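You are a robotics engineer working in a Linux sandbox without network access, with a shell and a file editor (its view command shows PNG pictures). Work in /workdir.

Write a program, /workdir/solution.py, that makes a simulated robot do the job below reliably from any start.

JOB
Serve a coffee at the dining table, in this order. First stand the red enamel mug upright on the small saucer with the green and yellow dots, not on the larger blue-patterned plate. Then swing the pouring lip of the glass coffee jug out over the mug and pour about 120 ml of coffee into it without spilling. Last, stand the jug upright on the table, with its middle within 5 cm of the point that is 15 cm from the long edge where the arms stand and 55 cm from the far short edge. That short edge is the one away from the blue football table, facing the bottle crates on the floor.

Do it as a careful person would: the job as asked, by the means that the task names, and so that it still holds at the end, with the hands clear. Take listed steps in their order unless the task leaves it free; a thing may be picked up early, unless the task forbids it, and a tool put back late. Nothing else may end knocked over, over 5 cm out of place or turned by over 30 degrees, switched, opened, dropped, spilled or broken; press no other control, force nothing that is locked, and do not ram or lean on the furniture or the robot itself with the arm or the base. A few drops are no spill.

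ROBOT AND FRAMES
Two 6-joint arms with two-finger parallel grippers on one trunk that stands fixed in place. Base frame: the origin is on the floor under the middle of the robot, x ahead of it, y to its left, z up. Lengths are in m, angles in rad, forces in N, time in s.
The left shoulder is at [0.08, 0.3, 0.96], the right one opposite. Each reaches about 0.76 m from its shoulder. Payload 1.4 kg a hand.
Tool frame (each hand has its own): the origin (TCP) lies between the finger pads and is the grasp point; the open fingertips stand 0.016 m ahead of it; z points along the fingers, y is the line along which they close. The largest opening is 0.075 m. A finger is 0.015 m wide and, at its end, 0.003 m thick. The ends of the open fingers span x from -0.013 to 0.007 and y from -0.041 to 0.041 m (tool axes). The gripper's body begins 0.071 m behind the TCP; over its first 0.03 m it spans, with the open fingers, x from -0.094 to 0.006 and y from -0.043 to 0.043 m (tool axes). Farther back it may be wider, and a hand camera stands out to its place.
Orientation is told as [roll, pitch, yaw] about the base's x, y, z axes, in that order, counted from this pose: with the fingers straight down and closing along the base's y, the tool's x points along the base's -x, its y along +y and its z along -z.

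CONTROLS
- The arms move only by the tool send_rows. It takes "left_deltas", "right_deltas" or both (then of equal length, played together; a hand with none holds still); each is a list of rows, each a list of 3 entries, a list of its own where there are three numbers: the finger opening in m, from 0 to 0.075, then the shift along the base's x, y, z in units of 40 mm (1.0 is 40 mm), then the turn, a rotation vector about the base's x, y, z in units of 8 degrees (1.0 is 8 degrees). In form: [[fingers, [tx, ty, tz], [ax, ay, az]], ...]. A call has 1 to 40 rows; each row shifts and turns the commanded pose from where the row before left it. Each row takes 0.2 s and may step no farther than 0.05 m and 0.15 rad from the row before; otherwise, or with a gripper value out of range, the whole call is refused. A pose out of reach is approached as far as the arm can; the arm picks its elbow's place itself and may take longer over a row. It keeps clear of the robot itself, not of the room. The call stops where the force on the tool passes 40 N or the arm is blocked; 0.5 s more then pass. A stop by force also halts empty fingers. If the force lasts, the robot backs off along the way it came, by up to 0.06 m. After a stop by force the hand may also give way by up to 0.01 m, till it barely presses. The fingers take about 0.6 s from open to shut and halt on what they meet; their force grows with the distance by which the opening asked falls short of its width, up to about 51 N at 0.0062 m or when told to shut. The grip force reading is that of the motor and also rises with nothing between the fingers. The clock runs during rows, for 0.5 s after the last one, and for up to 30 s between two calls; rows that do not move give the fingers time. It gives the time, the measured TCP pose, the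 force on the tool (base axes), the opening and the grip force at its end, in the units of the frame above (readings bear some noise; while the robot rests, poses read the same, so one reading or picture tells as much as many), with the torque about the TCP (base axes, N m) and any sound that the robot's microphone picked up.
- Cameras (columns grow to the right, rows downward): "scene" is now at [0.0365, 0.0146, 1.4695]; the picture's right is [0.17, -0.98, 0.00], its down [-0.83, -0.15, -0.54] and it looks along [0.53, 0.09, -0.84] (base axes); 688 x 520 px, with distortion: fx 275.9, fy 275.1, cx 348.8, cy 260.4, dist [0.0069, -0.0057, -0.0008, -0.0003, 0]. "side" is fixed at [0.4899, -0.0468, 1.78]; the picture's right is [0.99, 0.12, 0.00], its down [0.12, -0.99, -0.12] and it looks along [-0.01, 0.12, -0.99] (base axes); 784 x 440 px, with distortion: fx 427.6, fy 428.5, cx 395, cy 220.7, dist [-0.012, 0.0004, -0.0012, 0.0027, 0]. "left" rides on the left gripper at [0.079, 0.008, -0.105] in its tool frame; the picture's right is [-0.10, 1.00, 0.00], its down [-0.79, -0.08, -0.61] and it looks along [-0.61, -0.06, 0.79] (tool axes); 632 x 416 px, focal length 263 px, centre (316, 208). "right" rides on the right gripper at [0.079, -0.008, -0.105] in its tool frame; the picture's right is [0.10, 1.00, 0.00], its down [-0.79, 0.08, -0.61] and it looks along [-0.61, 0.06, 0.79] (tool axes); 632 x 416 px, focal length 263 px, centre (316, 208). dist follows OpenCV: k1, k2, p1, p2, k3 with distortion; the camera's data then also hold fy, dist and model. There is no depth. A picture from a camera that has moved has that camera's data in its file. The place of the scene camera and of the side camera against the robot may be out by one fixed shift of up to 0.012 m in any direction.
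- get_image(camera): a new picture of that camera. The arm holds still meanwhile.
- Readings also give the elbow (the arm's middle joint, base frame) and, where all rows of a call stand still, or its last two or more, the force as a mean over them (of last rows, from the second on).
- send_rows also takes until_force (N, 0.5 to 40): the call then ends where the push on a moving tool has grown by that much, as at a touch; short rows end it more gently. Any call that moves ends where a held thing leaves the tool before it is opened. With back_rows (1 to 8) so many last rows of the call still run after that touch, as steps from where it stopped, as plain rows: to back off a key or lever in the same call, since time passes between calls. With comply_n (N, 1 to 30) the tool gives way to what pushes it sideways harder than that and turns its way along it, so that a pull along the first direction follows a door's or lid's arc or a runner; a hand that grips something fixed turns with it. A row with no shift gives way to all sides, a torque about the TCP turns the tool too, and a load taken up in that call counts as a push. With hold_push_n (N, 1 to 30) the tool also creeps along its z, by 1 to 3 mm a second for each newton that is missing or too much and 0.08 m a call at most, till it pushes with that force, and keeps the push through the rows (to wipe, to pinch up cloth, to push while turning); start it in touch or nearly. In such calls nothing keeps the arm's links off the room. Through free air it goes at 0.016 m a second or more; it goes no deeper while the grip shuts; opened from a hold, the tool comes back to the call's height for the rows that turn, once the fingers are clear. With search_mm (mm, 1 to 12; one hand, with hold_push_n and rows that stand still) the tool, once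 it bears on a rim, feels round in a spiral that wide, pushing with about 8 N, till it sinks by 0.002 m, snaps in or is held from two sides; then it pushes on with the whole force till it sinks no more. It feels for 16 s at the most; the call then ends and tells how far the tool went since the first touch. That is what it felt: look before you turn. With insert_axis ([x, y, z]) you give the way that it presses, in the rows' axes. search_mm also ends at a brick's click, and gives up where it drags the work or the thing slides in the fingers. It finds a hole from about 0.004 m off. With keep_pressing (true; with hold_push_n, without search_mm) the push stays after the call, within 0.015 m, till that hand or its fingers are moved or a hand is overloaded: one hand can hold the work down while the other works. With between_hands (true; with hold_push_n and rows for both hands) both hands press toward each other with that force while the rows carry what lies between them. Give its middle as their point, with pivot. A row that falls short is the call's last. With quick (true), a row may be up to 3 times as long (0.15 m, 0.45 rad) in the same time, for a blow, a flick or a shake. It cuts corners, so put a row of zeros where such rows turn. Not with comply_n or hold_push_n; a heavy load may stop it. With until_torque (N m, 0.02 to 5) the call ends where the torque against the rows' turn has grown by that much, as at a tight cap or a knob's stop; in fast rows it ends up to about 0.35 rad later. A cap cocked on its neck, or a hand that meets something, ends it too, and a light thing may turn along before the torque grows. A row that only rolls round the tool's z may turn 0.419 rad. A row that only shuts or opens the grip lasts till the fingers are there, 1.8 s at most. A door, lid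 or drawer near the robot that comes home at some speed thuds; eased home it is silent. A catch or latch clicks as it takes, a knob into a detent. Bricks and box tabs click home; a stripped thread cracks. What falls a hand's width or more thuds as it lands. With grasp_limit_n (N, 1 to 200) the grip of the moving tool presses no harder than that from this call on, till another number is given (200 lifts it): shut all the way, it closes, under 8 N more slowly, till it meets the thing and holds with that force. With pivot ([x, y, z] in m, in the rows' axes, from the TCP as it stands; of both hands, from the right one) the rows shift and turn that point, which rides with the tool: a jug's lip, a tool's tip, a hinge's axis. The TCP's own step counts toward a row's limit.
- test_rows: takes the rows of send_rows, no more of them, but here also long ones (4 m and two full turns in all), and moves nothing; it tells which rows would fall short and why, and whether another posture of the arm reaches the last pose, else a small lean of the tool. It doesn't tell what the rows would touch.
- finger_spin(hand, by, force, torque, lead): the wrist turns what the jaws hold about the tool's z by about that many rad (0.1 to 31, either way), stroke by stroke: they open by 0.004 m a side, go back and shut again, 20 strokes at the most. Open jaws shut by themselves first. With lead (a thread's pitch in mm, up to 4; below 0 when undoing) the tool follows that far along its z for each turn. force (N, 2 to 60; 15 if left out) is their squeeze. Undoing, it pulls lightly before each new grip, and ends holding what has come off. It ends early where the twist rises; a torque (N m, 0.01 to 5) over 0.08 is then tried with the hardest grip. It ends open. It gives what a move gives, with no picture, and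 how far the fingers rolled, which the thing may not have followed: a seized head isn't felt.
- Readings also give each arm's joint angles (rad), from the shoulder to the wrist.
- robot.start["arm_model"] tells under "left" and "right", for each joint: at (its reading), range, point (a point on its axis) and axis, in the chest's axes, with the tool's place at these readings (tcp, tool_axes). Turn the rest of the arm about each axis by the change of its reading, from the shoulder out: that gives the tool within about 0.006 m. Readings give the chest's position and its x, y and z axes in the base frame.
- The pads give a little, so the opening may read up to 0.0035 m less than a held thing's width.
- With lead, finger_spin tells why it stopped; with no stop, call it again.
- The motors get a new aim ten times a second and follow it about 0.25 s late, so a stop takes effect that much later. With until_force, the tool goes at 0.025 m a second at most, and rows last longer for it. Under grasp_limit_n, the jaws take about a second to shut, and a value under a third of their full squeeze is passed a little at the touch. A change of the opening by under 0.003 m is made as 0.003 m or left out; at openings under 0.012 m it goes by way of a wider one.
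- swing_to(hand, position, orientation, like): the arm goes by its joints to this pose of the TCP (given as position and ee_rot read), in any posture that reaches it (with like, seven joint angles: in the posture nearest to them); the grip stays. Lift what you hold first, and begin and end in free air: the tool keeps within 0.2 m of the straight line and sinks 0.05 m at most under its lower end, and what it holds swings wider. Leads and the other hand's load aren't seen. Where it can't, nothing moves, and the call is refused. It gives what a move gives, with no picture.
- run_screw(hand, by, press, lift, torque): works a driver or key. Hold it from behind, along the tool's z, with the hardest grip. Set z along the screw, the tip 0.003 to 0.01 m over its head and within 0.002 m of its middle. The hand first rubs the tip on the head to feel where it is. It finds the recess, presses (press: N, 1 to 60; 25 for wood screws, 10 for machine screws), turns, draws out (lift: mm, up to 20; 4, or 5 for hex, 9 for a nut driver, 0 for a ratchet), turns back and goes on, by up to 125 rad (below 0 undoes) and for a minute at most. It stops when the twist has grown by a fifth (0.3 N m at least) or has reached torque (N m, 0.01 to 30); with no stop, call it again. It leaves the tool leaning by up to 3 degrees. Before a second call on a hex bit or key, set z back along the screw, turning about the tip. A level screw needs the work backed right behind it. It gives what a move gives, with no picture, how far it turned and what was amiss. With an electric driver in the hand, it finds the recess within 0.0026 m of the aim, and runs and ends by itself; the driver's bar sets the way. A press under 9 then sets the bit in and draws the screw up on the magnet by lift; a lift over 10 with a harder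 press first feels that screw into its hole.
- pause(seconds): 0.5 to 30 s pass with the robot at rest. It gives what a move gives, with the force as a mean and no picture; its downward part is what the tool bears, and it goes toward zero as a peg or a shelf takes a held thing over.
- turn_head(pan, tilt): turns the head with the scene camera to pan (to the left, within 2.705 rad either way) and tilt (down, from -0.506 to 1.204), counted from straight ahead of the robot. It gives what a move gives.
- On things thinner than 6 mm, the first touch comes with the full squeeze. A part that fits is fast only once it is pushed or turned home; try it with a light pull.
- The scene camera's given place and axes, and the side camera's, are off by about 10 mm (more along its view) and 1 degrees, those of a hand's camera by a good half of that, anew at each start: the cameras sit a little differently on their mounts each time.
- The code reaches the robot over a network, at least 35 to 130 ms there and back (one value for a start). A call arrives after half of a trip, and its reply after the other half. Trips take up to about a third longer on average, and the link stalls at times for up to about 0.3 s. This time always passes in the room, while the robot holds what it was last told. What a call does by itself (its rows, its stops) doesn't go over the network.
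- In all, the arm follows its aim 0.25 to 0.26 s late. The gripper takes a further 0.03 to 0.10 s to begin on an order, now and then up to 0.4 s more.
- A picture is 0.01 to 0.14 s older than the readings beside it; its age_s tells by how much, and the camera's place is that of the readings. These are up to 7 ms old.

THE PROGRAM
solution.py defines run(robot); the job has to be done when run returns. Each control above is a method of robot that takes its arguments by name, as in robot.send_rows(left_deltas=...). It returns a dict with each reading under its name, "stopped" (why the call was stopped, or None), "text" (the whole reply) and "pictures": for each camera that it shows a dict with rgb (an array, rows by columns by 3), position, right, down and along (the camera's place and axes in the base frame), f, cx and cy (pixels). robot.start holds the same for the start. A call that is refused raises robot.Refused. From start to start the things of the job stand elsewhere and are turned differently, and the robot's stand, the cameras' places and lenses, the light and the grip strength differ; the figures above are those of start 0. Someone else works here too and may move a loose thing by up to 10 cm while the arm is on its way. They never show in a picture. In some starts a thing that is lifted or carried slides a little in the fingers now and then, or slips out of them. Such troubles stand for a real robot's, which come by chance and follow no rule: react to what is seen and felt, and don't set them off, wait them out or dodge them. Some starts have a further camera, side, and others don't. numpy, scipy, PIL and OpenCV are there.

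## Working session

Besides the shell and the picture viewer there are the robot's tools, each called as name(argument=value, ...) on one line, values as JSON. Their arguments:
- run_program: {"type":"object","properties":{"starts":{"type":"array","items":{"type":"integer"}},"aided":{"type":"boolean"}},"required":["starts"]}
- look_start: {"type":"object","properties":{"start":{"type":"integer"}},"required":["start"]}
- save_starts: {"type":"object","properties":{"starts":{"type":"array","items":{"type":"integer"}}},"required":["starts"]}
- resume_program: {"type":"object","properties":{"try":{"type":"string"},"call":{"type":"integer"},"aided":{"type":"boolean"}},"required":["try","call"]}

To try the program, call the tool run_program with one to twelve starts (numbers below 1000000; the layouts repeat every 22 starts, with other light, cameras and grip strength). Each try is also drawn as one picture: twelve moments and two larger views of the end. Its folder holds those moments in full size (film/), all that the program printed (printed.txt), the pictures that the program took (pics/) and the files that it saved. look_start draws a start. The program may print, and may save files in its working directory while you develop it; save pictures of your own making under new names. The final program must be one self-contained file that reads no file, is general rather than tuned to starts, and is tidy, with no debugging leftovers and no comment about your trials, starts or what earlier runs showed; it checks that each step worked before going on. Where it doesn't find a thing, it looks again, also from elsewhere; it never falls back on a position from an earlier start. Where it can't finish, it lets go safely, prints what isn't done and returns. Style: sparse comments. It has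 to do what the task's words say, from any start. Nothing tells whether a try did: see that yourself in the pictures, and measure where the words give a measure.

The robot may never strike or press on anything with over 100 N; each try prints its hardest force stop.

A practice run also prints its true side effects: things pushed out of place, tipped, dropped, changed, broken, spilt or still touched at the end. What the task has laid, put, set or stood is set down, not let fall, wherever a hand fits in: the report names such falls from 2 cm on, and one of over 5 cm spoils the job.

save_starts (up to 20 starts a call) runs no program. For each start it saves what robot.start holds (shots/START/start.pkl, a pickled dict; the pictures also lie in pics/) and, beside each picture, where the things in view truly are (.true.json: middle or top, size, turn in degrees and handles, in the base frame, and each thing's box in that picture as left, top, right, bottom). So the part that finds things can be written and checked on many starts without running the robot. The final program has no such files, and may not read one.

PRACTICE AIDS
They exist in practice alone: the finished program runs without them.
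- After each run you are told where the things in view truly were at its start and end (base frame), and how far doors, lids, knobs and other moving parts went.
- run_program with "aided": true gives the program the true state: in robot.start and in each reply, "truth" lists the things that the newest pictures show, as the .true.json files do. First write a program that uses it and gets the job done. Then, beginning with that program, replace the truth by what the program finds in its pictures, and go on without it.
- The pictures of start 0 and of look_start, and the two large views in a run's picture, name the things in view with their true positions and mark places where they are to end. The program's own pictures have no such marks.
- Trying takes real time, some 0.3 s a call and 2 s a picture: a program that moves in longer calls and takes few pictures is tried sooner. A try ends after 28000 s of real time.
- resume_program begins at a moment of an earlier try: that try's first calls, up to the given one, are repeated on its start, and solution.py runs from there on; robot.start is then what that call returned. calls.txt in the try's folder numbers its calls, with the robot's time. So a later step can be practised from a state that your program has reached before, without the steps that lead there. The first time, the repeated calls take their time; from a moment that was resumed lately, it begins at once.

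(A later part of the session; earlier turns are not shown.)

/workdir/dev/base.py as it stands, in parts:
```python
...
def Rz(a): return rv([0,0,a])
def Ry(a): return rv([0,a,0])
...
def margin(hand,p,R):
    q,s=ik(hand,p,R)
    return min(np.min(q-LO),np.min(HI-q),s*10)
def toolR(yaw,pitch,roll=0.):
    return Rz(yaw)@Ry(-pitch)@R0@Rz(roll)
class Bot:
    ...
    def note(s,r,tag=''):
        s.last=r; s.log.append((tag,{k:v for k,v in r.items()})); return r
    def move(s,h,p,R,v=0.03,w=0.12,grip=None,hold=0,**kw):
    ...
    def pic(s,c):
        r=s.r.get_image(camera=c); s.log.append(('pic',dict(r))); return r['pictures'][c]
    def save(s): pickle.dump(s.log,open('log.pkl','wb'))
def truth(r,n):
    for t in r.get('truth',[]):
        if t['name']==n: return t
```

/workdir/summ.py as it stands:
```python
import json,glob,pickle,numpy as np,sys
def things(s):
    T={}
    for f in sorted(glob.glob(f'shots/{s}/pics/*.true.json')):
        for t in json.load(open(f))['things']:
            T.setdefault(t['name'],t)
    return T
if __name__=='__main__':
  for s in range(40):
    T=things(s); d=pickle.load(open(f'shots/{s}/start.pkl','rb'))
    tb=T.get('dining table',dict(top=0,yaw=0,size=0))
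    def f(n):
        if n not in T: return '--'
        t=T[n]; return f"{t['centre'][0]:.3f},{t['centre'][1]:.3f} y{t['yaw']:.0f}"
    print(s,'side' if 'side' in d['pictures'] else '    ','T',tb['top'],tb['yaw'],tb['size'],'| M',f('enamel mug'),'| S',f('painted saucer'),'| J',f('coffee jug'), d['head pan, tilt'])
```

View /workdir/v/a.png

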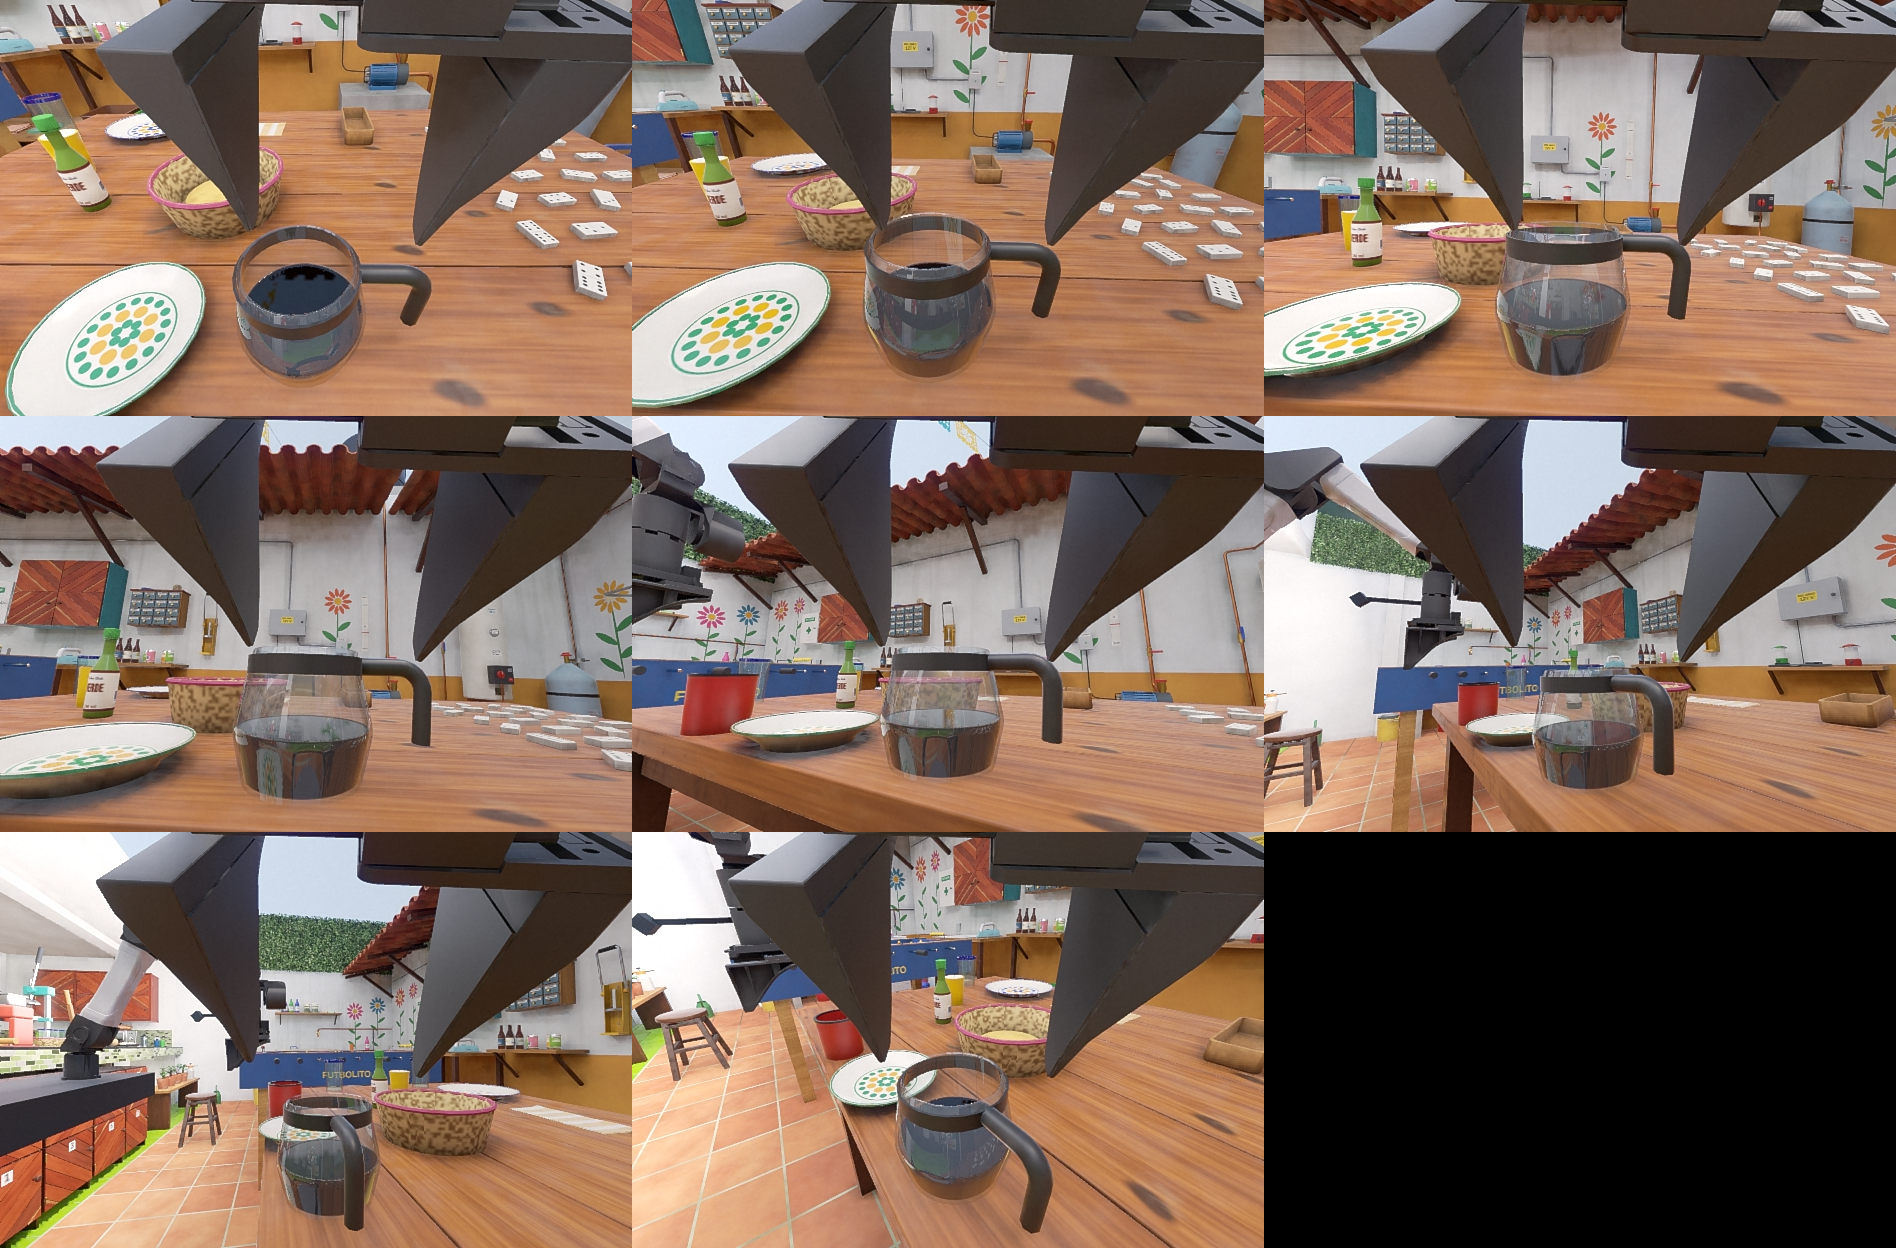

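```bash
cd /workdir; python3 - <<'E'
import cv2,glob,numpy as np
a=cv2.imread('runs/003_start1/pics/010_right.png')[::-1,::-1]
b=cv2.imread('runs/003_start1/pics/003_right.png')[::-1,::-1]
def z(im,x0,y0,w,h,k):
    o=cv2.resize(np.ascontiguousarray(im[y0:y0+h,x0:x0+w]),None,fx=k,fy=k,interpolation=cv2.INTER_CUBIC)
    for x in range((x0//20+1)*20,x0+w,20): cv2.putText(o,str(x),(int((x-x0+.5)*k)-12,12),0,.4,(0,255,255),1); cv2.line(o,(int((x-x0+.5)*k),14),(int((x-x0+.5)*k),22),(0,255,255))
    for y in range((y0//20+1)*20,y0+h,20): cv2.putText(o,str(y),(0,int((y-y0+.5)*k)+4),0,.4,(0,255,255),1); cv2.line(o,(26,int((y-y0+.5)*k)),(34,int((y-y0+.5)*k)),(0,255,255))
    return o
cv2.imwrite('v/a.png',np.hstack([z(a,215,215,230,185,4),z(b,215,210,230,185,4)]))
E
```

```text
(no output)
```

View /workdir/v/a.png

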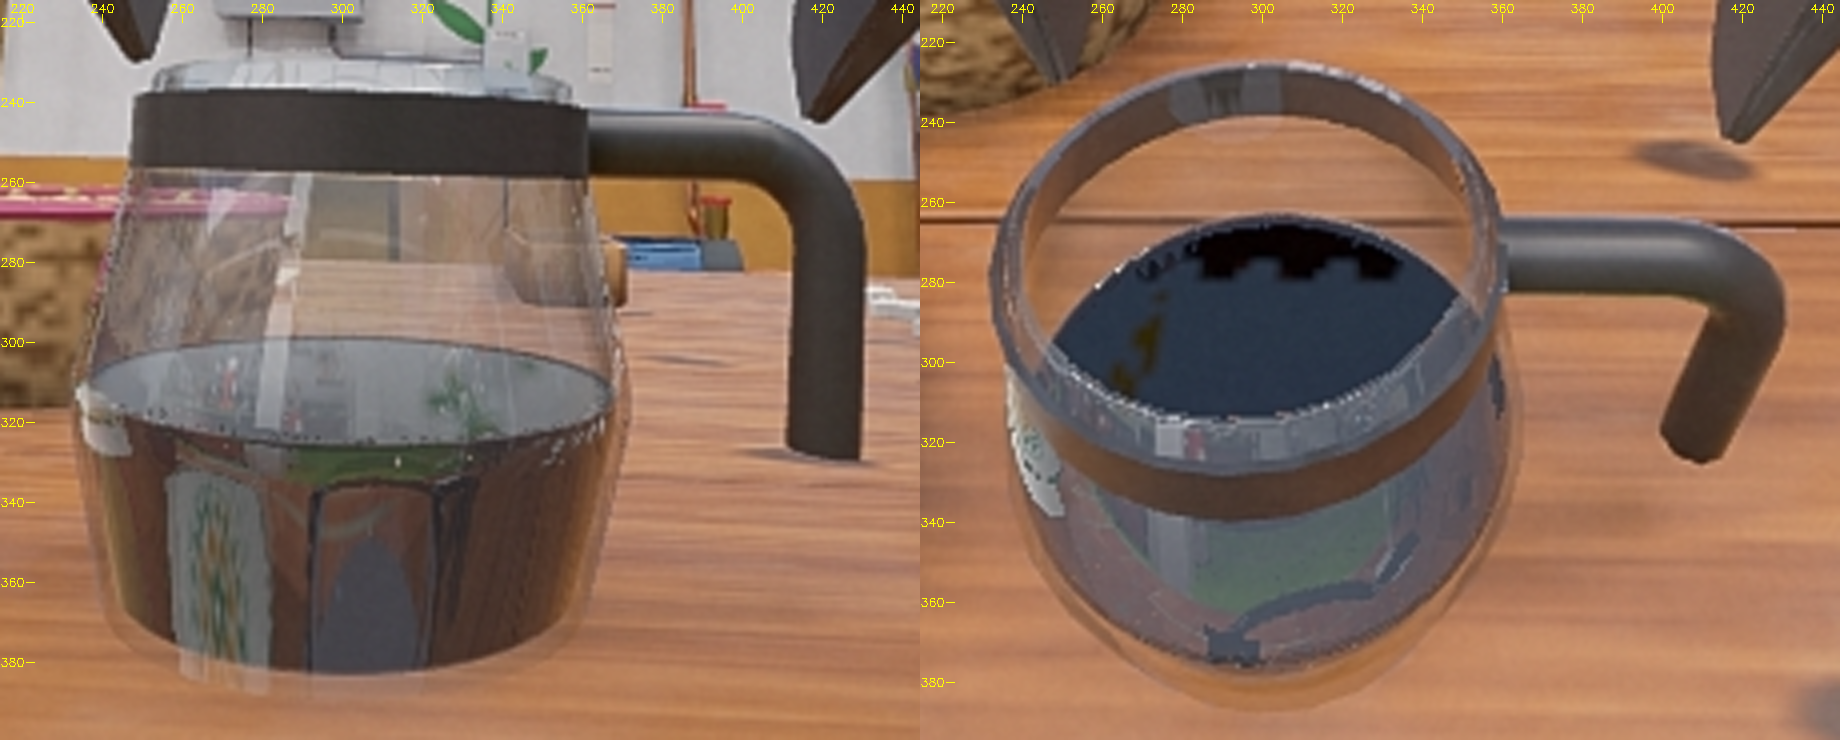

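```bash
cd /workdir; cat > dev/feas.py <<'E'
import sys; sys.path.insert(0,'dev')
from base import *
zs=np.arange(0.0035,0.105,0.001); r=np.interp(zs,[0.003,0.048,0.105],[0.046,0.056,0.043])
def vol(th):
    t=np.tan(np.radians(th)); x=0.043-(0.105-zs)/t
    u=np.clip(x/r,-1,1); return (r*r*(np.arccos(u)-u*np.sqrt(1-u*u))).sum()*1e3
print([(a,round(vol(a))) for a in range(10,100,5)])
print('level',[(h,round((np.pi*r[zs<h]**2).sum()*1e3)) for h in (0.03,0.04,0.05,0.06)])
def grip(phi,g):
    return np.array([-0.106,0,0.06]),toolR(-phi,np.pi/2-g)
for mug in [(0.533,0.186),(0.576,-0.089),(0.426,0.092),(0.459,-0.161),(0.564,0.112)]:
  print('mug',mug)
  for g in (20,30,45):
    for phi in (0,30,45,60,75,90,105):
        ok=[]
        for az in range(0,181,10):
            m=9
            for th in (0,20,40,55,70,80):
                Rj=Rz(np.radians(az))@Ry(np.radians(th))
                lip=np.array([*mug,0.89])-Rz(np.radians(az))@[0.015+max(0,50-th)*0.001,0,0]
                p,R=grip(np.radians(phi),np.radians(g))
                m=min(m,margin('right',lip+Rj@(p-[0.046,0,0.105]),Rj@R))
            if m>0.1: ok.append(az)
        print('  g',g,'phi',phi,(ok[0],ok[-1]) if ok else None,end=';')
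    print()
E
python3 dev/feas.py
```

```text
[(10, 763), (15, 737), (20, 707), (25, 672), (30, 632), (35, 585), (40, 533), (45, 475), (50, 410), (55, 344), (60, 283), (65, 227), (70, 176), (75, 131), (80, 91), (85, 57), (90, 28), (95, 10)]
level [(0.03, 204), (0.04, 293), (0.05, 388), (0.06, 481)]
mug (0.533, 0.186)
  g 20 phi 0 None;  g 20 phi 30 None;  g 20 phi 45 None;  g 20 phi 60 None;  g 20 phi 75 (110, 130);  g 20 phi 90 (100, 130);  g 20 phi 105 (100, 140);
  g 30 phi 0 None;  g 30 phi 30 None;  g 30 phi 45 None;  g 30 phi 60 None;  g 30 phi 75 None;  g 30 phi 90 (120, 130);  g 30 phi 105 (120, 130);
  g 45 phi 0 None;  g 45 phi 30 None;  g 45 phi 45 None;  g 45 phi 60 None;  g 45 phi 75 None;  g 45 phi 90 None;  g 45 phi 105 None;
mug (0.576, -0.089)
  g 20 phi 0 None;  g 20 phi 30 None;  g 20 phi 45 (80, 110);  g 20 phi 60 (70, 120);  g 20 phi 75 (60, 130);  g 20 phi 90 (70, 130);  g 20 phi 105 (80, 140);
  g 30 phi 0 None;  g 30 phi 30 None;  g 30 phi 45 (90, 110);  g 30 phi 60 (80, 110);  g 30 phi 75 (70, 120);  g 30 phi 90 (80, 130);  g 30 phi 105 (80, 140);
  g 45 phi 0 None;  g 45 phi 30 None;  g 45 phi 45 None;  g 45 phi 60 (100, 110);  g 45 phi 75 (90, 110);  g 45 phi 90 (90, 120);  g 45 phi 105 (90, 120);
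mug (0.426, 0.092)
  g 20 phi 0 None;  g 20 phi 30 (120, 120);  g 20 phi 45 (90, 130);  g 20 phi 60 (90, 140);  g 20 phi 75 (80, 150);  g 20 phi 90 (90, 160);  g 20 phi 105 (110, 170);
  g 30 phi 0 None;  g 30 phi 30 None;  g 30 phi 45 (110, 130);  g 30 phi 60 (100, 140);  g 30 phi 75 (90, 150);  g 30 phi 90 (100, 160);  g 30 phi 105 (110, 170);
  g 45 phi 0 None;  g 45 phi 30 None;  g 45 phi 45 (130, 130);  g 45 phi 60 (120, 140);  g 45 phi 75 (110, 140);  g 45 phi 90 (110, 150);  g 45 phi 105 (120, 150);
mug (0.459, -0.161)
  g 20 phi 0 None;  g 20 phi 30 (60, 90);  g 20 phi 45 (70, 110);  g 20 phi 60 (70, 130);  g 20 phi 75 (80, 140);  g 20 phi 90 (80, 160);  g 20 phi 105 None;
  g 30 phi 0 None;  g 30 phi 30 (70, 100);  g 30 phi 45 (70, 120);  g 30 phi 60 (70, 130);  g 30 phi 75 (70, 140);  g 30 phi 90 (80, 150);  g 30 phi 105 (100, 170);
  g 45 phi 0 None;  g 45 phi 30 (90, 110);  g 45 phi 45 (80, 120);  g 45 phi 60 (80, 130);  g 45 phi 75 (80, 140);  g 45 phi 90 (90, 140);  g 45 phi 105 (90, 150);
mug (0.564, 0.112)
  g 20 phi 0 None;  g 20 phi 30 None;  g 20 phi 45 None;  g 20 phi 60 (110, 120);  g 20 phi 75 (100, 130);  g 20 phi 90 (80, 130);  g 20 phi 105 (90, 140);
  g 30 phi 0 None;  g 30 phi 30 None;  g 30 phi 45 None;  g 30 phi 60 None;  g 30 phi 75 (110, 120);  g 30 phi 90 (100, 130);  g 30 phi 105 (100, 130);
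  g 45 phi 0 None;  g 45 phi 30 None;  g 45 phi 45 None;  g 45 phi 60 None;  g 45 phi 75 None;  g 45 phi 90 (120, 120);  g 45 phi 105 (120, 120);
```

```bash
cd /workdir; cat > dev/e2.py <<'E'
def look(b,h,P,yaw,el,dist,off=18):
    y,e=np.radians([yaw,el])
    d=np.array([np.cos(y)*np.cos(e),np.sin(y)*np.cos(e),-np.sin(e)])
    R=toolR(y,np.pi/2-e-np.radians(off))
    p=np.array(P)-dist*d-R@[0.079,0.008 if h=='left' else -0.008,-0.105]
    print('look',p,margin(h,p,R))
    return b.move(h,p,R,hold=1)
def show(b,c,*names):
    b.pic(c); r=b.log[-1][1]
    for n in names: print('   T',r.get('time'),truth(r,n))
def run(robot):
    b=Bot(robot)
    M=np.array([0.534,0.272,0.838]); S=np.array([0.551,0.085,0.771]); J=np.array([0.558,-0.121,0.76])
    try:
        look(b,'left',M-[0,0,.03],-3,45,0.25); show(b,'left','enamel mug')
        R=toolR(np.radians(-3),np.radians(35)); off=np.array([0,-0.036,-0.012])
        b.move('left',M+off-0.06*R[:,2],R,grip=0.04); show(b,'left','enamel mug')
        b.move('left',M+off,R,v=0.015,hold=1); show(b,'left','enamel mug')
        b.move('left',M+off,R,grip=0,hold=3); show(b,'left','enamel mug')
        b.move('left',M+off+[0,0,0.045],R,v=0.015,hold=1); show(b,'left','enamel mug')
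        Q=Rz(np.radians(-20)); 
        b.move('left',S+[0,0,0.078+0.034]+Q@off,Q@R,v=0.02,hold=1); show(b,'left','enamel mug')
        b.move('left',S+[0,0,0.078-0.01]+Q@off,Q@R,v=0.005,until_force=6); show(b,'left','enamel mug')
        p,R=b.cmd['left']
        b.move('left',p,R,grip=0.04,hold=3); show(b,'left','enamel mug')
        b.move('left',p-0.07*R[:,2],R,v=0.015); show(b,'left','enamel mug')
        b.open['left']=0.075
        look(b,'left',S+[0,0,0.08],-60,50,0.23); show(b,'left','enamel mug')
        Rj=Rz(np.radians(89)); g=np.array([-0.106,0,0.062]); Rg=toolR(np.radians(-85),np.radians(65))
        p=J+Rj@g; R=Rj@Rg
        b.move('right',[0.38,-0.26,0.92],toolR(0,0.6),grip=0.045)
        b.move('right',p-0.09*R[:,2],R,hold=1); show(b,'right','coffee jug')
        b.move('right',p+0.008*R[:,2],R,v=0.012,hold=1); show(b,'right','coffee jug')
        b.move('right',p+0.008*R[:,2],R,grip=0,hold=4); show(b,'right','coffee jug')
        b.move('right',p+0.008*R[:,2]+[0,0,0.045],R,v=0.008,hold=3); show(b,'right','coffee jug'); show(b,'scene','coffee jug')
        print(b.last['text'])
        robot.pause(seconds=3); show(b,'right','coffee jug')
    finally:
        b.save()
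E
cat dev/base.py dev/e2.py > solution.py
```

```text
(no output)
```

run_program(starts=[1], aided=true)

```text
start 1: the program ran to its end; ended at 34 s after 32 calls; force stops 0; side effects: none; picture: runs/004_start1/film.png
truly, at the start (base frame, m): enamel mug middle [0.534, 0.272, 0.799], turned 64.0 degrees; painted saucer middle [0.551, 0.085, 0.772], turned -96.0 degrees; coffee jug middle [0.558, -0.121, 0.812], turned -1.0 degrees; dining table top [0.9, -0.05, 0.76], turned 0.0 degrees; four-six domino middle [0.623, -0.425, 0.765], turned 146.0 degrees; blank-one domino middle [0.628, -0.506, 0.765], turned -111.0 degrees; six-six domino middle [0.702, -0.414, 0.765], turned -169.0 degrees; one-three domino middle [0.71, -0.498, 0.765], turned 95.0 degrees; green chilli sauce bottle middle [0.781, 0.28, 0.837], turned -90.0 degrees; one-two domino middle [0.636, -0.586, 0.765], turned 72.0 degrees; blank-two domino middle [0.785, -0.418, 0.765], turned 143.0 degrees; blue-rimmed glass middle [0.725, 0.57, 0.818], turned 10.0 degrees; two-five domino middle [0.713, -0.583, 0.765], turned 116.0 degrees
truly, at the end (base frame, m): enamel mug middle [0.578, 0.092, 0.807], turned 33.0 degrees; painted saucer middle [0.551, 0.085, 0.772], turned -96.0 degrees; coffee jug middle [0.561, -0.12, 0.812], turned 4.0 degrees; dining table top [0.9, -0.05, 0.76], turned 0.0 degrees; four-six domino middle [0.623, -0.425, 0.765], turned 146.0 degrees; six-six domino middle [0.702, -0.414, 0.765], turned -169.0 degrees; blank-one domino middle [0.628, -0.506, 0.765], turned -111.0 degrees; blank-two domino middle [0.785, -0.418, 0.765], turned 143.0 degrees; one-three domino middle [0.71, -0.498, 0.765], turned 95.0 degrees; palm basket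 middle [0.781, 0.05, 0.796], turned 0.0 degrees; tostada middle [0.781, 0.05, 0.783], turned 180.0 degrees; tostada middle [0.781, 0.05, 0.779], turned 0.0 degrees; tostada middle [0.781, 0.05, 0.775], turned 36.0 degrees; tostada middle [0.781, 0.05, 0.771], turned -144.0 degrees; tostada middle [0.781, 0.05, 0.767], turned 144.0 degrees; green chilli sauce bottle middle [0.781, 0.28, 0.837], turned -90.0 degrees
92, 0.807], 'size': [0.115, 0.078, 0.078], 'yaw': 33.0, 'tilt': 0, 'foot_top_z': [0.768, 0.846]}
right cmd [ 0.38 -0.26  0.92] err [-0.1 -2.1 -0.3] [-0.1423  0.4584 -0.0965] F [5.0, 2.3, 1.4] w 0.0449 pics []
right cmd [ 0.4748 -0.2327  0.86  ] err [2.619  0.9737 6.0644] [ 0.5455 -0.7449 -0.2132] F [0.1, -0.5, 3.8] w 0.0449 pics []
   T None {'name': 'coffee jug', 'centre': [0.558, -0.121, 0.812], 'size': [0.118, 0.173, 0.105], 'yaw': -1.0, 'tilt': 0, 'foot_top_z': [0.76, 0.865]}
right cmd [ 0.5634 -0.2265  0.8186] err [ 0.0172 -2.2219  7.1809] [ 0.1965 -1.2816 -0.7596] F [-4.2, -0.6, 2.9] w 0.0449 pics []
   T None {'name': 'coffee jug', 'centre': [0.561, -0.12, 0.812], 'size': [0.118, 0.173, 0.105], 'yaw': 4.0, 'tilt': 0, 'foot_top_z': [0.76, 0.865]}
right cmd [ 0.5634 -0.2265  0.8186] err [-1.0828 -1.3219  3.0809] [ 0.0329 -0.488  -0.2758] F [-3.3, -0.4, 1.7] w 0.0 pics []
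   T None {'name': 'coffee jug', 'centre': [0.561, -0.12, 0.812], 'size': [0.118, 0.173, 0.105], 'yaw': 4.0, 'tilt': 0, 'foot_top_z': [0.76, 0.865]}
right cmd [ 0.5634 -0.2265  0.8636] err [-3.0828 -0.9219 -6.5191] [-0.1437  0.6484 -0.1964] F [-0.1, -0.3, -3.4] w 0.0 pics []
   T None {'name': 'coffee jug', 'centre': [0.561, -0.12, 0.812], 'size': [0.118, 0.173, 0.105], 'yaw': 4.0, 'tilt': 0, 'foot_top_z': [0.76, 0.865]}
   T None {'name': 'coffee jug', 'centre': [0.561, -0.12, 0.812], 'size': [0.118, 0.173, 0.105], 'yaw': 4.0, 'tilt': 0, 'foot_top_z': [0.76, 0.865]}
time: 30.0
left_position: [0.5259, 0.1096, 0.9619]
left_ee_rot: [0.014, -0.384, -1.054]
left_contact_force: [-5.2, 2.5, -1.8]
left_mean force: [-5.79, 1.71, -2.13]
left_ft_torque: [0.01, -0.07, 0.03]
left_width: 0.075
left_gripper_force: 0.1
left_joint angles: [0.365, 0.86, 0.0, 0.667, 1.304, 1.34, -0.651]
left_elbow: [0.2658, 0.2221, 1.1321]
right_position: [0.5603, -0.2274, 0.8571]
right_ee_rot: [-0.004, -1.123, 0.07]
right_contact_force: [-0.1, -0.3, -3.4]
right_mean force: [0.71, 0.18, -3.2]
right_ft_torque: [0.03, -0.06, 0.01]
right_width: 0.0
right_gripper_force: 38.3
right_joint angles: [0.173, 0.492, 0.0, 2.182, -0.651, 1.667, 0.044]
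right_elbow: [0.203, -0.2751, 1.193]
right joints allow a turn about the tool's z of: [1.92, -2.094]
chest position: [-0.0001, -0.0001, 0.96]
chest axes: [[1.0, 0.0, 0.0], [0.0, 1.0, 0.0], [0.0, 0.0, 1.0]]
head pan, tilt: [-0.096, 0.965]
   T None {'name': 'coffee jug', 'centre': [0.561, -0.12, 0.812], 'size': [0.118, 0.173, 0.105], 'yaw': 4.0, 'tilt': 0, 'foot_top_z': [0.76, 0.865]}
```

```bash
cd /workdir; cut -c1-200 runs/004_start1/printed.txt | head -24; cat > dev/mont.py <<'E'
import cv2,glob,numpy as np,sys,os
def mont(files,out='v/a.png',cols=3,k=1.0):
    ims=[]
    for f in files:
        im=cv2.imread(f)
        if f.endswith(('left.png','right.png')): im=np.ascontiguousarray(im[::-1,::-1])
        im=cv2.resize(im,(int(632*k),int(416*k)),interpolation=cv2.INTER_AREA); cv2.putText(im,os.path.basename(f)[:-4],(4,18),0,.6,(0,255,255),2); ims.append(im)
    while len(ims)%cols: ims.append(ims[0]*0)
    cv2.imwrite(out,np.vstack([np.hstack(ims[i:i+cols]) for i in range(0,len(ims),cols)]))
if __name__=='__main__':
    f=sorted(x for x in glob.glob(sys.argv[1]) if '/000_' not in x)
    f=eval('f['+sys.argv[2]+']') if len(sys.argv)>2 else f
    cols=int(sys.argv[3]) if len(sys.argv)>3 else 4
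    mont(f,cols=cols,k=min(1,1600/cols/632))
E
python3 dev/mont.py 'runs/004_start1/pics/*.png' :
```

```text
look [0.4749 0.2671 0.9271] 0.8775686938506448
left cmd [0.4749 0.2671 0.9271] err [ 0.1564  0.216  -1.5863] [-0.0743  0.534  -0.0882] F [4.5, 0.7, 0.5] w 0.075 pics []
   T None {'name': 'enamel mug', 'centre': [0.534, 0.272, 0.799], 'size': [0.115, 0.078, 0.078], 'yaw': 64.0, 'tilt': 0, 'foot_top_z': [0.76, 0.838]}
left cmd [0.4996 0.2378 0.8751] err [ 2.1674 -0.5011  4.6509] [-0.1563 -0.2862 -0.3075] F [1.9, 0.6, 1.8] w 0.0399 pics []
   T None {'name': 'enamel mug', 'centre': [0.534, 0.272, 0.799], 'size': [0.115, 0.078, 0.078], 'yaw': 64.0, 'tilt': 0, 'foot_top_z': [0.76, 0.838]}
left cmd [0.534 0.236 0.826] err [-3.3 -1.3  1.1] [-0.067   0.5122 -0.1593] F [-4.4, 0.8, 0.0] w 0.0399 pics []
   T None {'name': 'enamel mug', 'centre': [0.534, 0.272, 0.799], 'size': [0.115, 0.078, 0.078], 'yaw': 64.0, 'tilt': 0, 'foot_top_z': [0.76, 0.838]}
left cmd [0.534 0.236 0.826] err [ 0.1 -0.9  2.7] [ 0.0747 -0.356  -0.0853] F [-3.3, -0.1, 1.8] w 0.0059 pics []
   T None {'name': 'enamel mug', 'centre': [0.549, 0.285, 0.801], 'size': [0.115, 0.078, 0.078], 'yaw': 54.0, 'tilt': 2, 'foot_top_z': [0.759, 0.843]}
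left cmd [0.534 0.236 0.871] err [ -7.4   0.3 -13.9] [ 0.2578  2.1013 -0.1698] F [-0.2, 0.4, -2.8] w 0.0059 pics []
   T None {'name': 'enamel mug', 'centre': [0.54, 0.286, 0.828], 'size': [0.115, 0.078, 0.078], 'yaw': 54.0, 'tilt': 1, 'foot_top_z': [0.788, 0.867]}
left cmd [0.5387 0.0512 0.871 ] err [-3.6873  3.2289 -1.3   ] [-0.064   0.7016  0.3691] F [-4.8, 3.3, -1.4] w 0.005 pics []
   T None {'name': 'enamel mug', 'centre': [0.566, 0.098, 0.825], 'size': [0.115, 0.078, 0.078], 'yaw': 33.0, 'tilt': 3, 'foot_top_z': [0.783, 0.867]}
STOP stopped in row 9 (left hand): the force on the tool changed by as much as was asked; the commanded pose now lies on the row's line, as far along as the tool got
   T None {'name': 'enamel mug', 'centre': [0.578, 0.092, 0.807], 'size': [0.115, 0.078, 0.078], 'yaw': 33.0, 'tilt': 0, 'foot_top_z': [0.768, 0.846]}
left cmd [0.5448 0.0498 0.8514] err [-0.1  0.1 -0.3] [0. 0. 0.] F [2.6, -1.3, 0.2] w 0.0399 pics []
   T None {'name': 'enamel mug', 'centre': [0.578, 0.092, 0.807], 'size': [0.115, 0.078, 0.078], 'yaw': 33.0, 'tilt': 0, 'foot_top_z': [0.768, 0.846]}
left cmd [0.5062 0.0664 0.9074] err [ 2.2166 -1.8    -5.275 ] [ 0.1519  0.3712 -0.2865] F [8.2, -4.0, 0.4] w 0.0399 pics []
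   T None {'name': 'enamel mug', 'centre': [0.578, 0.092, 0.807], 'size': [0.115, 0.078, 0.078], 'yaw': 33.0, 'tilt': 0, 'foot_top_z': [0.768, 0.846]}
look [0.5264 0.1115 0.9594] 0.1089718758814795
left cmd [0.5264 0.1115 0.9594] err [-0.8418 -2.236   2.7702] [ 0.3677 -0.6465 -0.2038] F [-4.5, 1.2, -0.4] w 0.075 pics []
   T None {'name': 'enamel mug', 'centre': [0.578, 0.092, 0.807], 'size': [0.115, 0.078, 0.078], 'yaw': 33.0, 'tilt': 0, 'foot_top_z': [0.768, 0.846]}
right cmd [ 0.38 -0.26  0.92] err [-0.1 -2.1 -0.3] [-0.1423  0.4584 -0.0965] F [5.0, 2.3, 1.4] w 0.0449 pics []
right cmd [ 0.4748 -0.2327  0.86  ] err [2.619  0.9737 6.0644] [ 0.5455 -0.7449 -0.2132] F [0.1, -0.5, 3.8] w 0.0449 pics []
```

View /workdir/v/a.png

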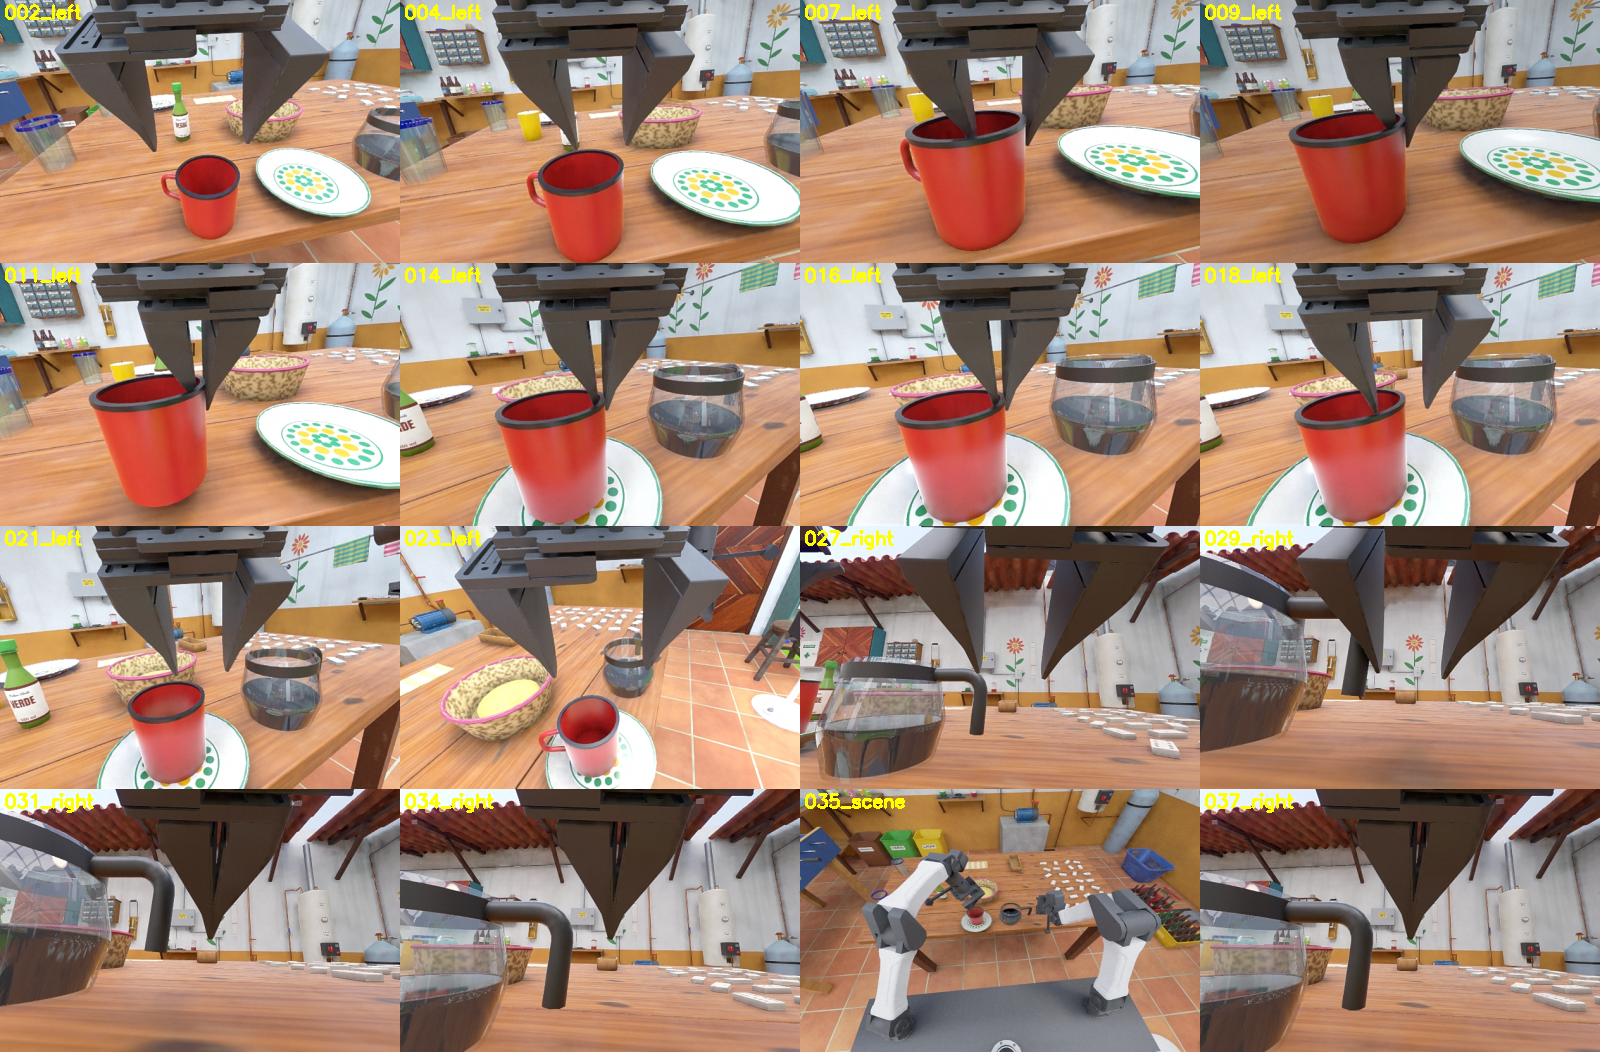

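```bash
cd /workdir; cat > dev/zoom.py <<'E'
import cv2,numpy as np
def z(im,x0,y0,w,h,k,step=20):
    o=cv2.resize(np.ascontiguousarray(im[y0:y0+h,x0:x0+w]),None,fx=k,fy=k,interpolation=cv2.INTER_CUBIC)
    for x in range((x0//step+1)*step,x0+w,step): cv2.putText(o,str(x),(int((x-x0+.5)*k)-12,12),0,.4,(0,255,255),1); cv2.line(o,(int((x-x0+.5)*k),14),(int((x-x0+.5)*k),22),(0,255,255))
    for y in range((y0//step+1)*step,y0+h,step): cv2.putText(o,str(y),(0,int((y-y0+.5)*k)+4),0,.4,(0,255,255),1); cv2.line(o,(26,int((y-y0+.5)*k)),(34,int((y-y0+.5)*k)),(0,255,255))
    return o
def rd(f): return np.ascontiguousarray(cv2.imread(f)[::-1,::-1])
E
python3 - <<'E'
import sys; sys.path.insert(0,'dev')
from zoom import *
a=rd('runs/003_start1/pics/000_right.png'); b=rd('runs/004_start1/pics/000_left.png'); c=rd('runs/004_start1/pics/037_right.png'); d=rd('runs/004_start1/pics/007_left.png')
cv2.imwrite('v/a.png',np.vstack([np.hstack([z(a,200,130,270,130,3),z(b,180,130,270,130,3)]),np.hstack([z(c,200,130,270,130,3),z(d,150,130,270,130,3)])]))
E
```

```text
(no output)
```

View /workdir/v/a.png

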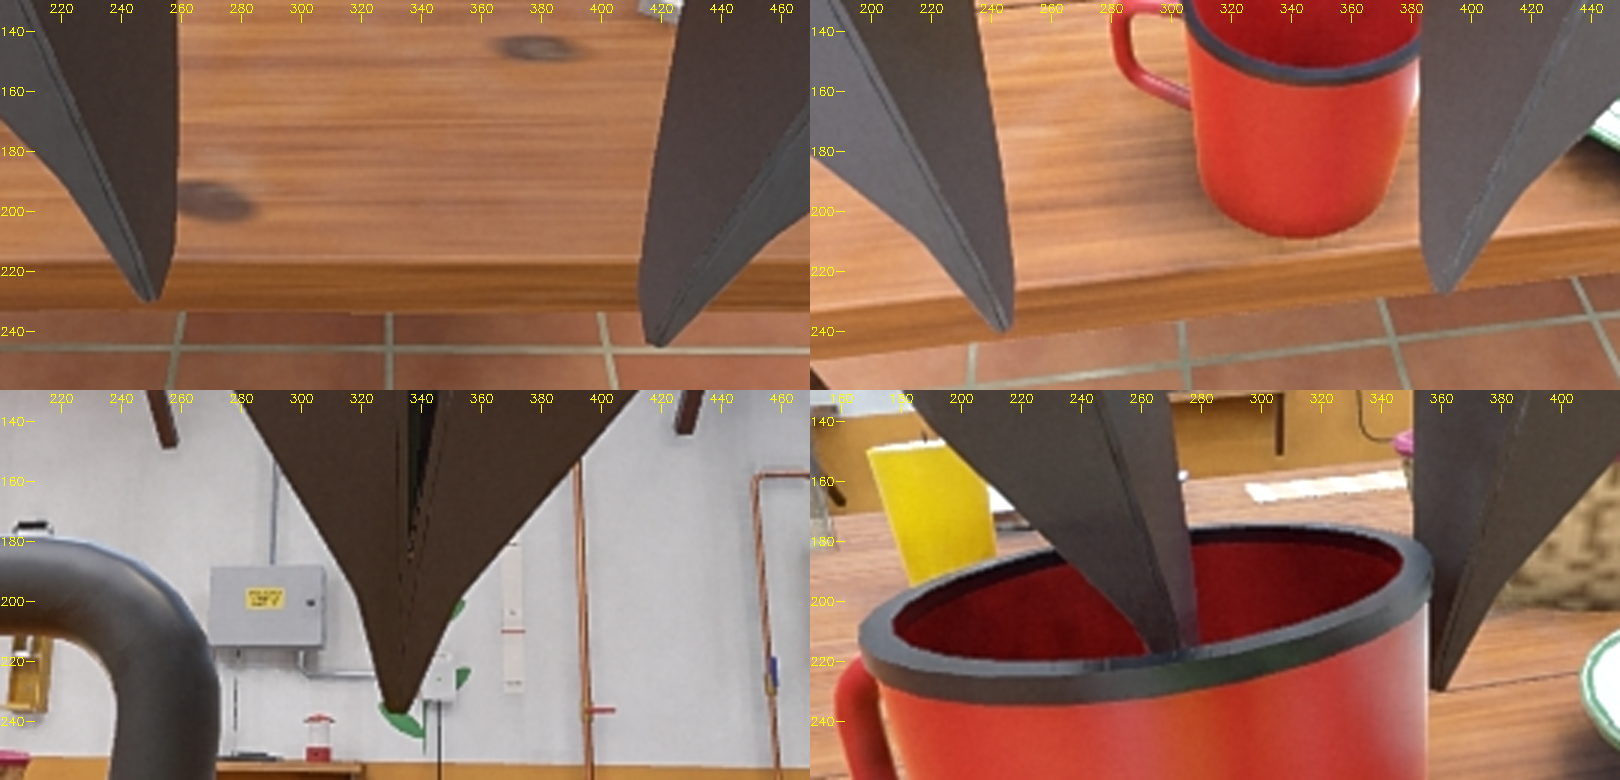

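```bash
cd /workdir; python3 - <<'E'
from summ import *
import json
L={}
for s in range(40):
    T=things(s); L.setdefault(s%22,{})
    for n in ('enamel mug','painted saucer','coffee jug','dining table'):
        if n in T: L[s%22][n]=T[n]
L[10]['dining table']=dict(top=[0.85,-0.1,0.76],yaw=0,guess=1); L[18]['dining table']=dict(top=[0.85,-0.2,0.76],yaw=0,guess=1)
json.dump(L,open('dev/layouts.json','w'))
E
cat > dev/e3.py <<'E'
def lookpose(h,P,el,dist,off=18,dyaw=0):
    y=np.arctan2(P[1]-(0.3 if h=='left' else -0.3),P[0]-0.06)+dyaw; e=np.radians(el)
    d=np.array([np.cos(y)*np.cos(e),np.sin(y)*np.cos(e),-np.sin(e)])
    R=toolR(y,np.pi/2-e-np.radians(off))
    return np.array(P)-dist*d-R@[0.079,0.008 if h=='left' else -0.008,-0.105],R
def look(b,h,P,el,dist,**k):
    while margin(h,*lookpose(h,P,el,dist,**k))<0.15: el-=2
    b.move(h,*lookpose(h,P,el,dist,**k),hold=1); b.pic(h)
def run(robot):
    b=Bot(robot)
    try:
        for h,s in (('left',1),('right',-1)):
            p,R=b.cmd[h]; b.move(h,p+[-0.02,0,0.07],R)
            b.move(h,[0.21,s*0.47,0.97],toolR(s*0.85,0.1))
        for pan,tilt in ((0,0.85),(-0.7,0.7),(0.7,0.7)):
            b.note(robot.turn_head(pan=pan,tilt=tilt)); b.pic('scene')
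        T={}
        for _,r in b.log+[(0,robot.start)]:
            for t in r.get('truth',[]): T[t['name']]=t
        M,S,J=[np.array(T[n]['centre']) for n in ('enamel mug','painted saucer','coffee jug')]
        b.pic('left'); b.pic('right')
        b.move('left',[0.36,0.3,0.99],toolR(0,0.3)); b.move('right',[0.36,-0.3,0.99],toolR(0,0.3))
        look(b,'left',M,48,0.28)
        b.open['left']=0.035
        look(b,'left',S+[0,0,0.03],48,0.28)
        b.move('left',[0.36,0.3,0.99],toolR(0,0.3))
        look(b,'right',J,48,0.30)
        b.open['right']=0.035
        look(b,'right',J,25,0.30)
    finally:
        b.save()
E
cat dev/base.py dev/e3.py > solution.py
```

```text
(no output)
```

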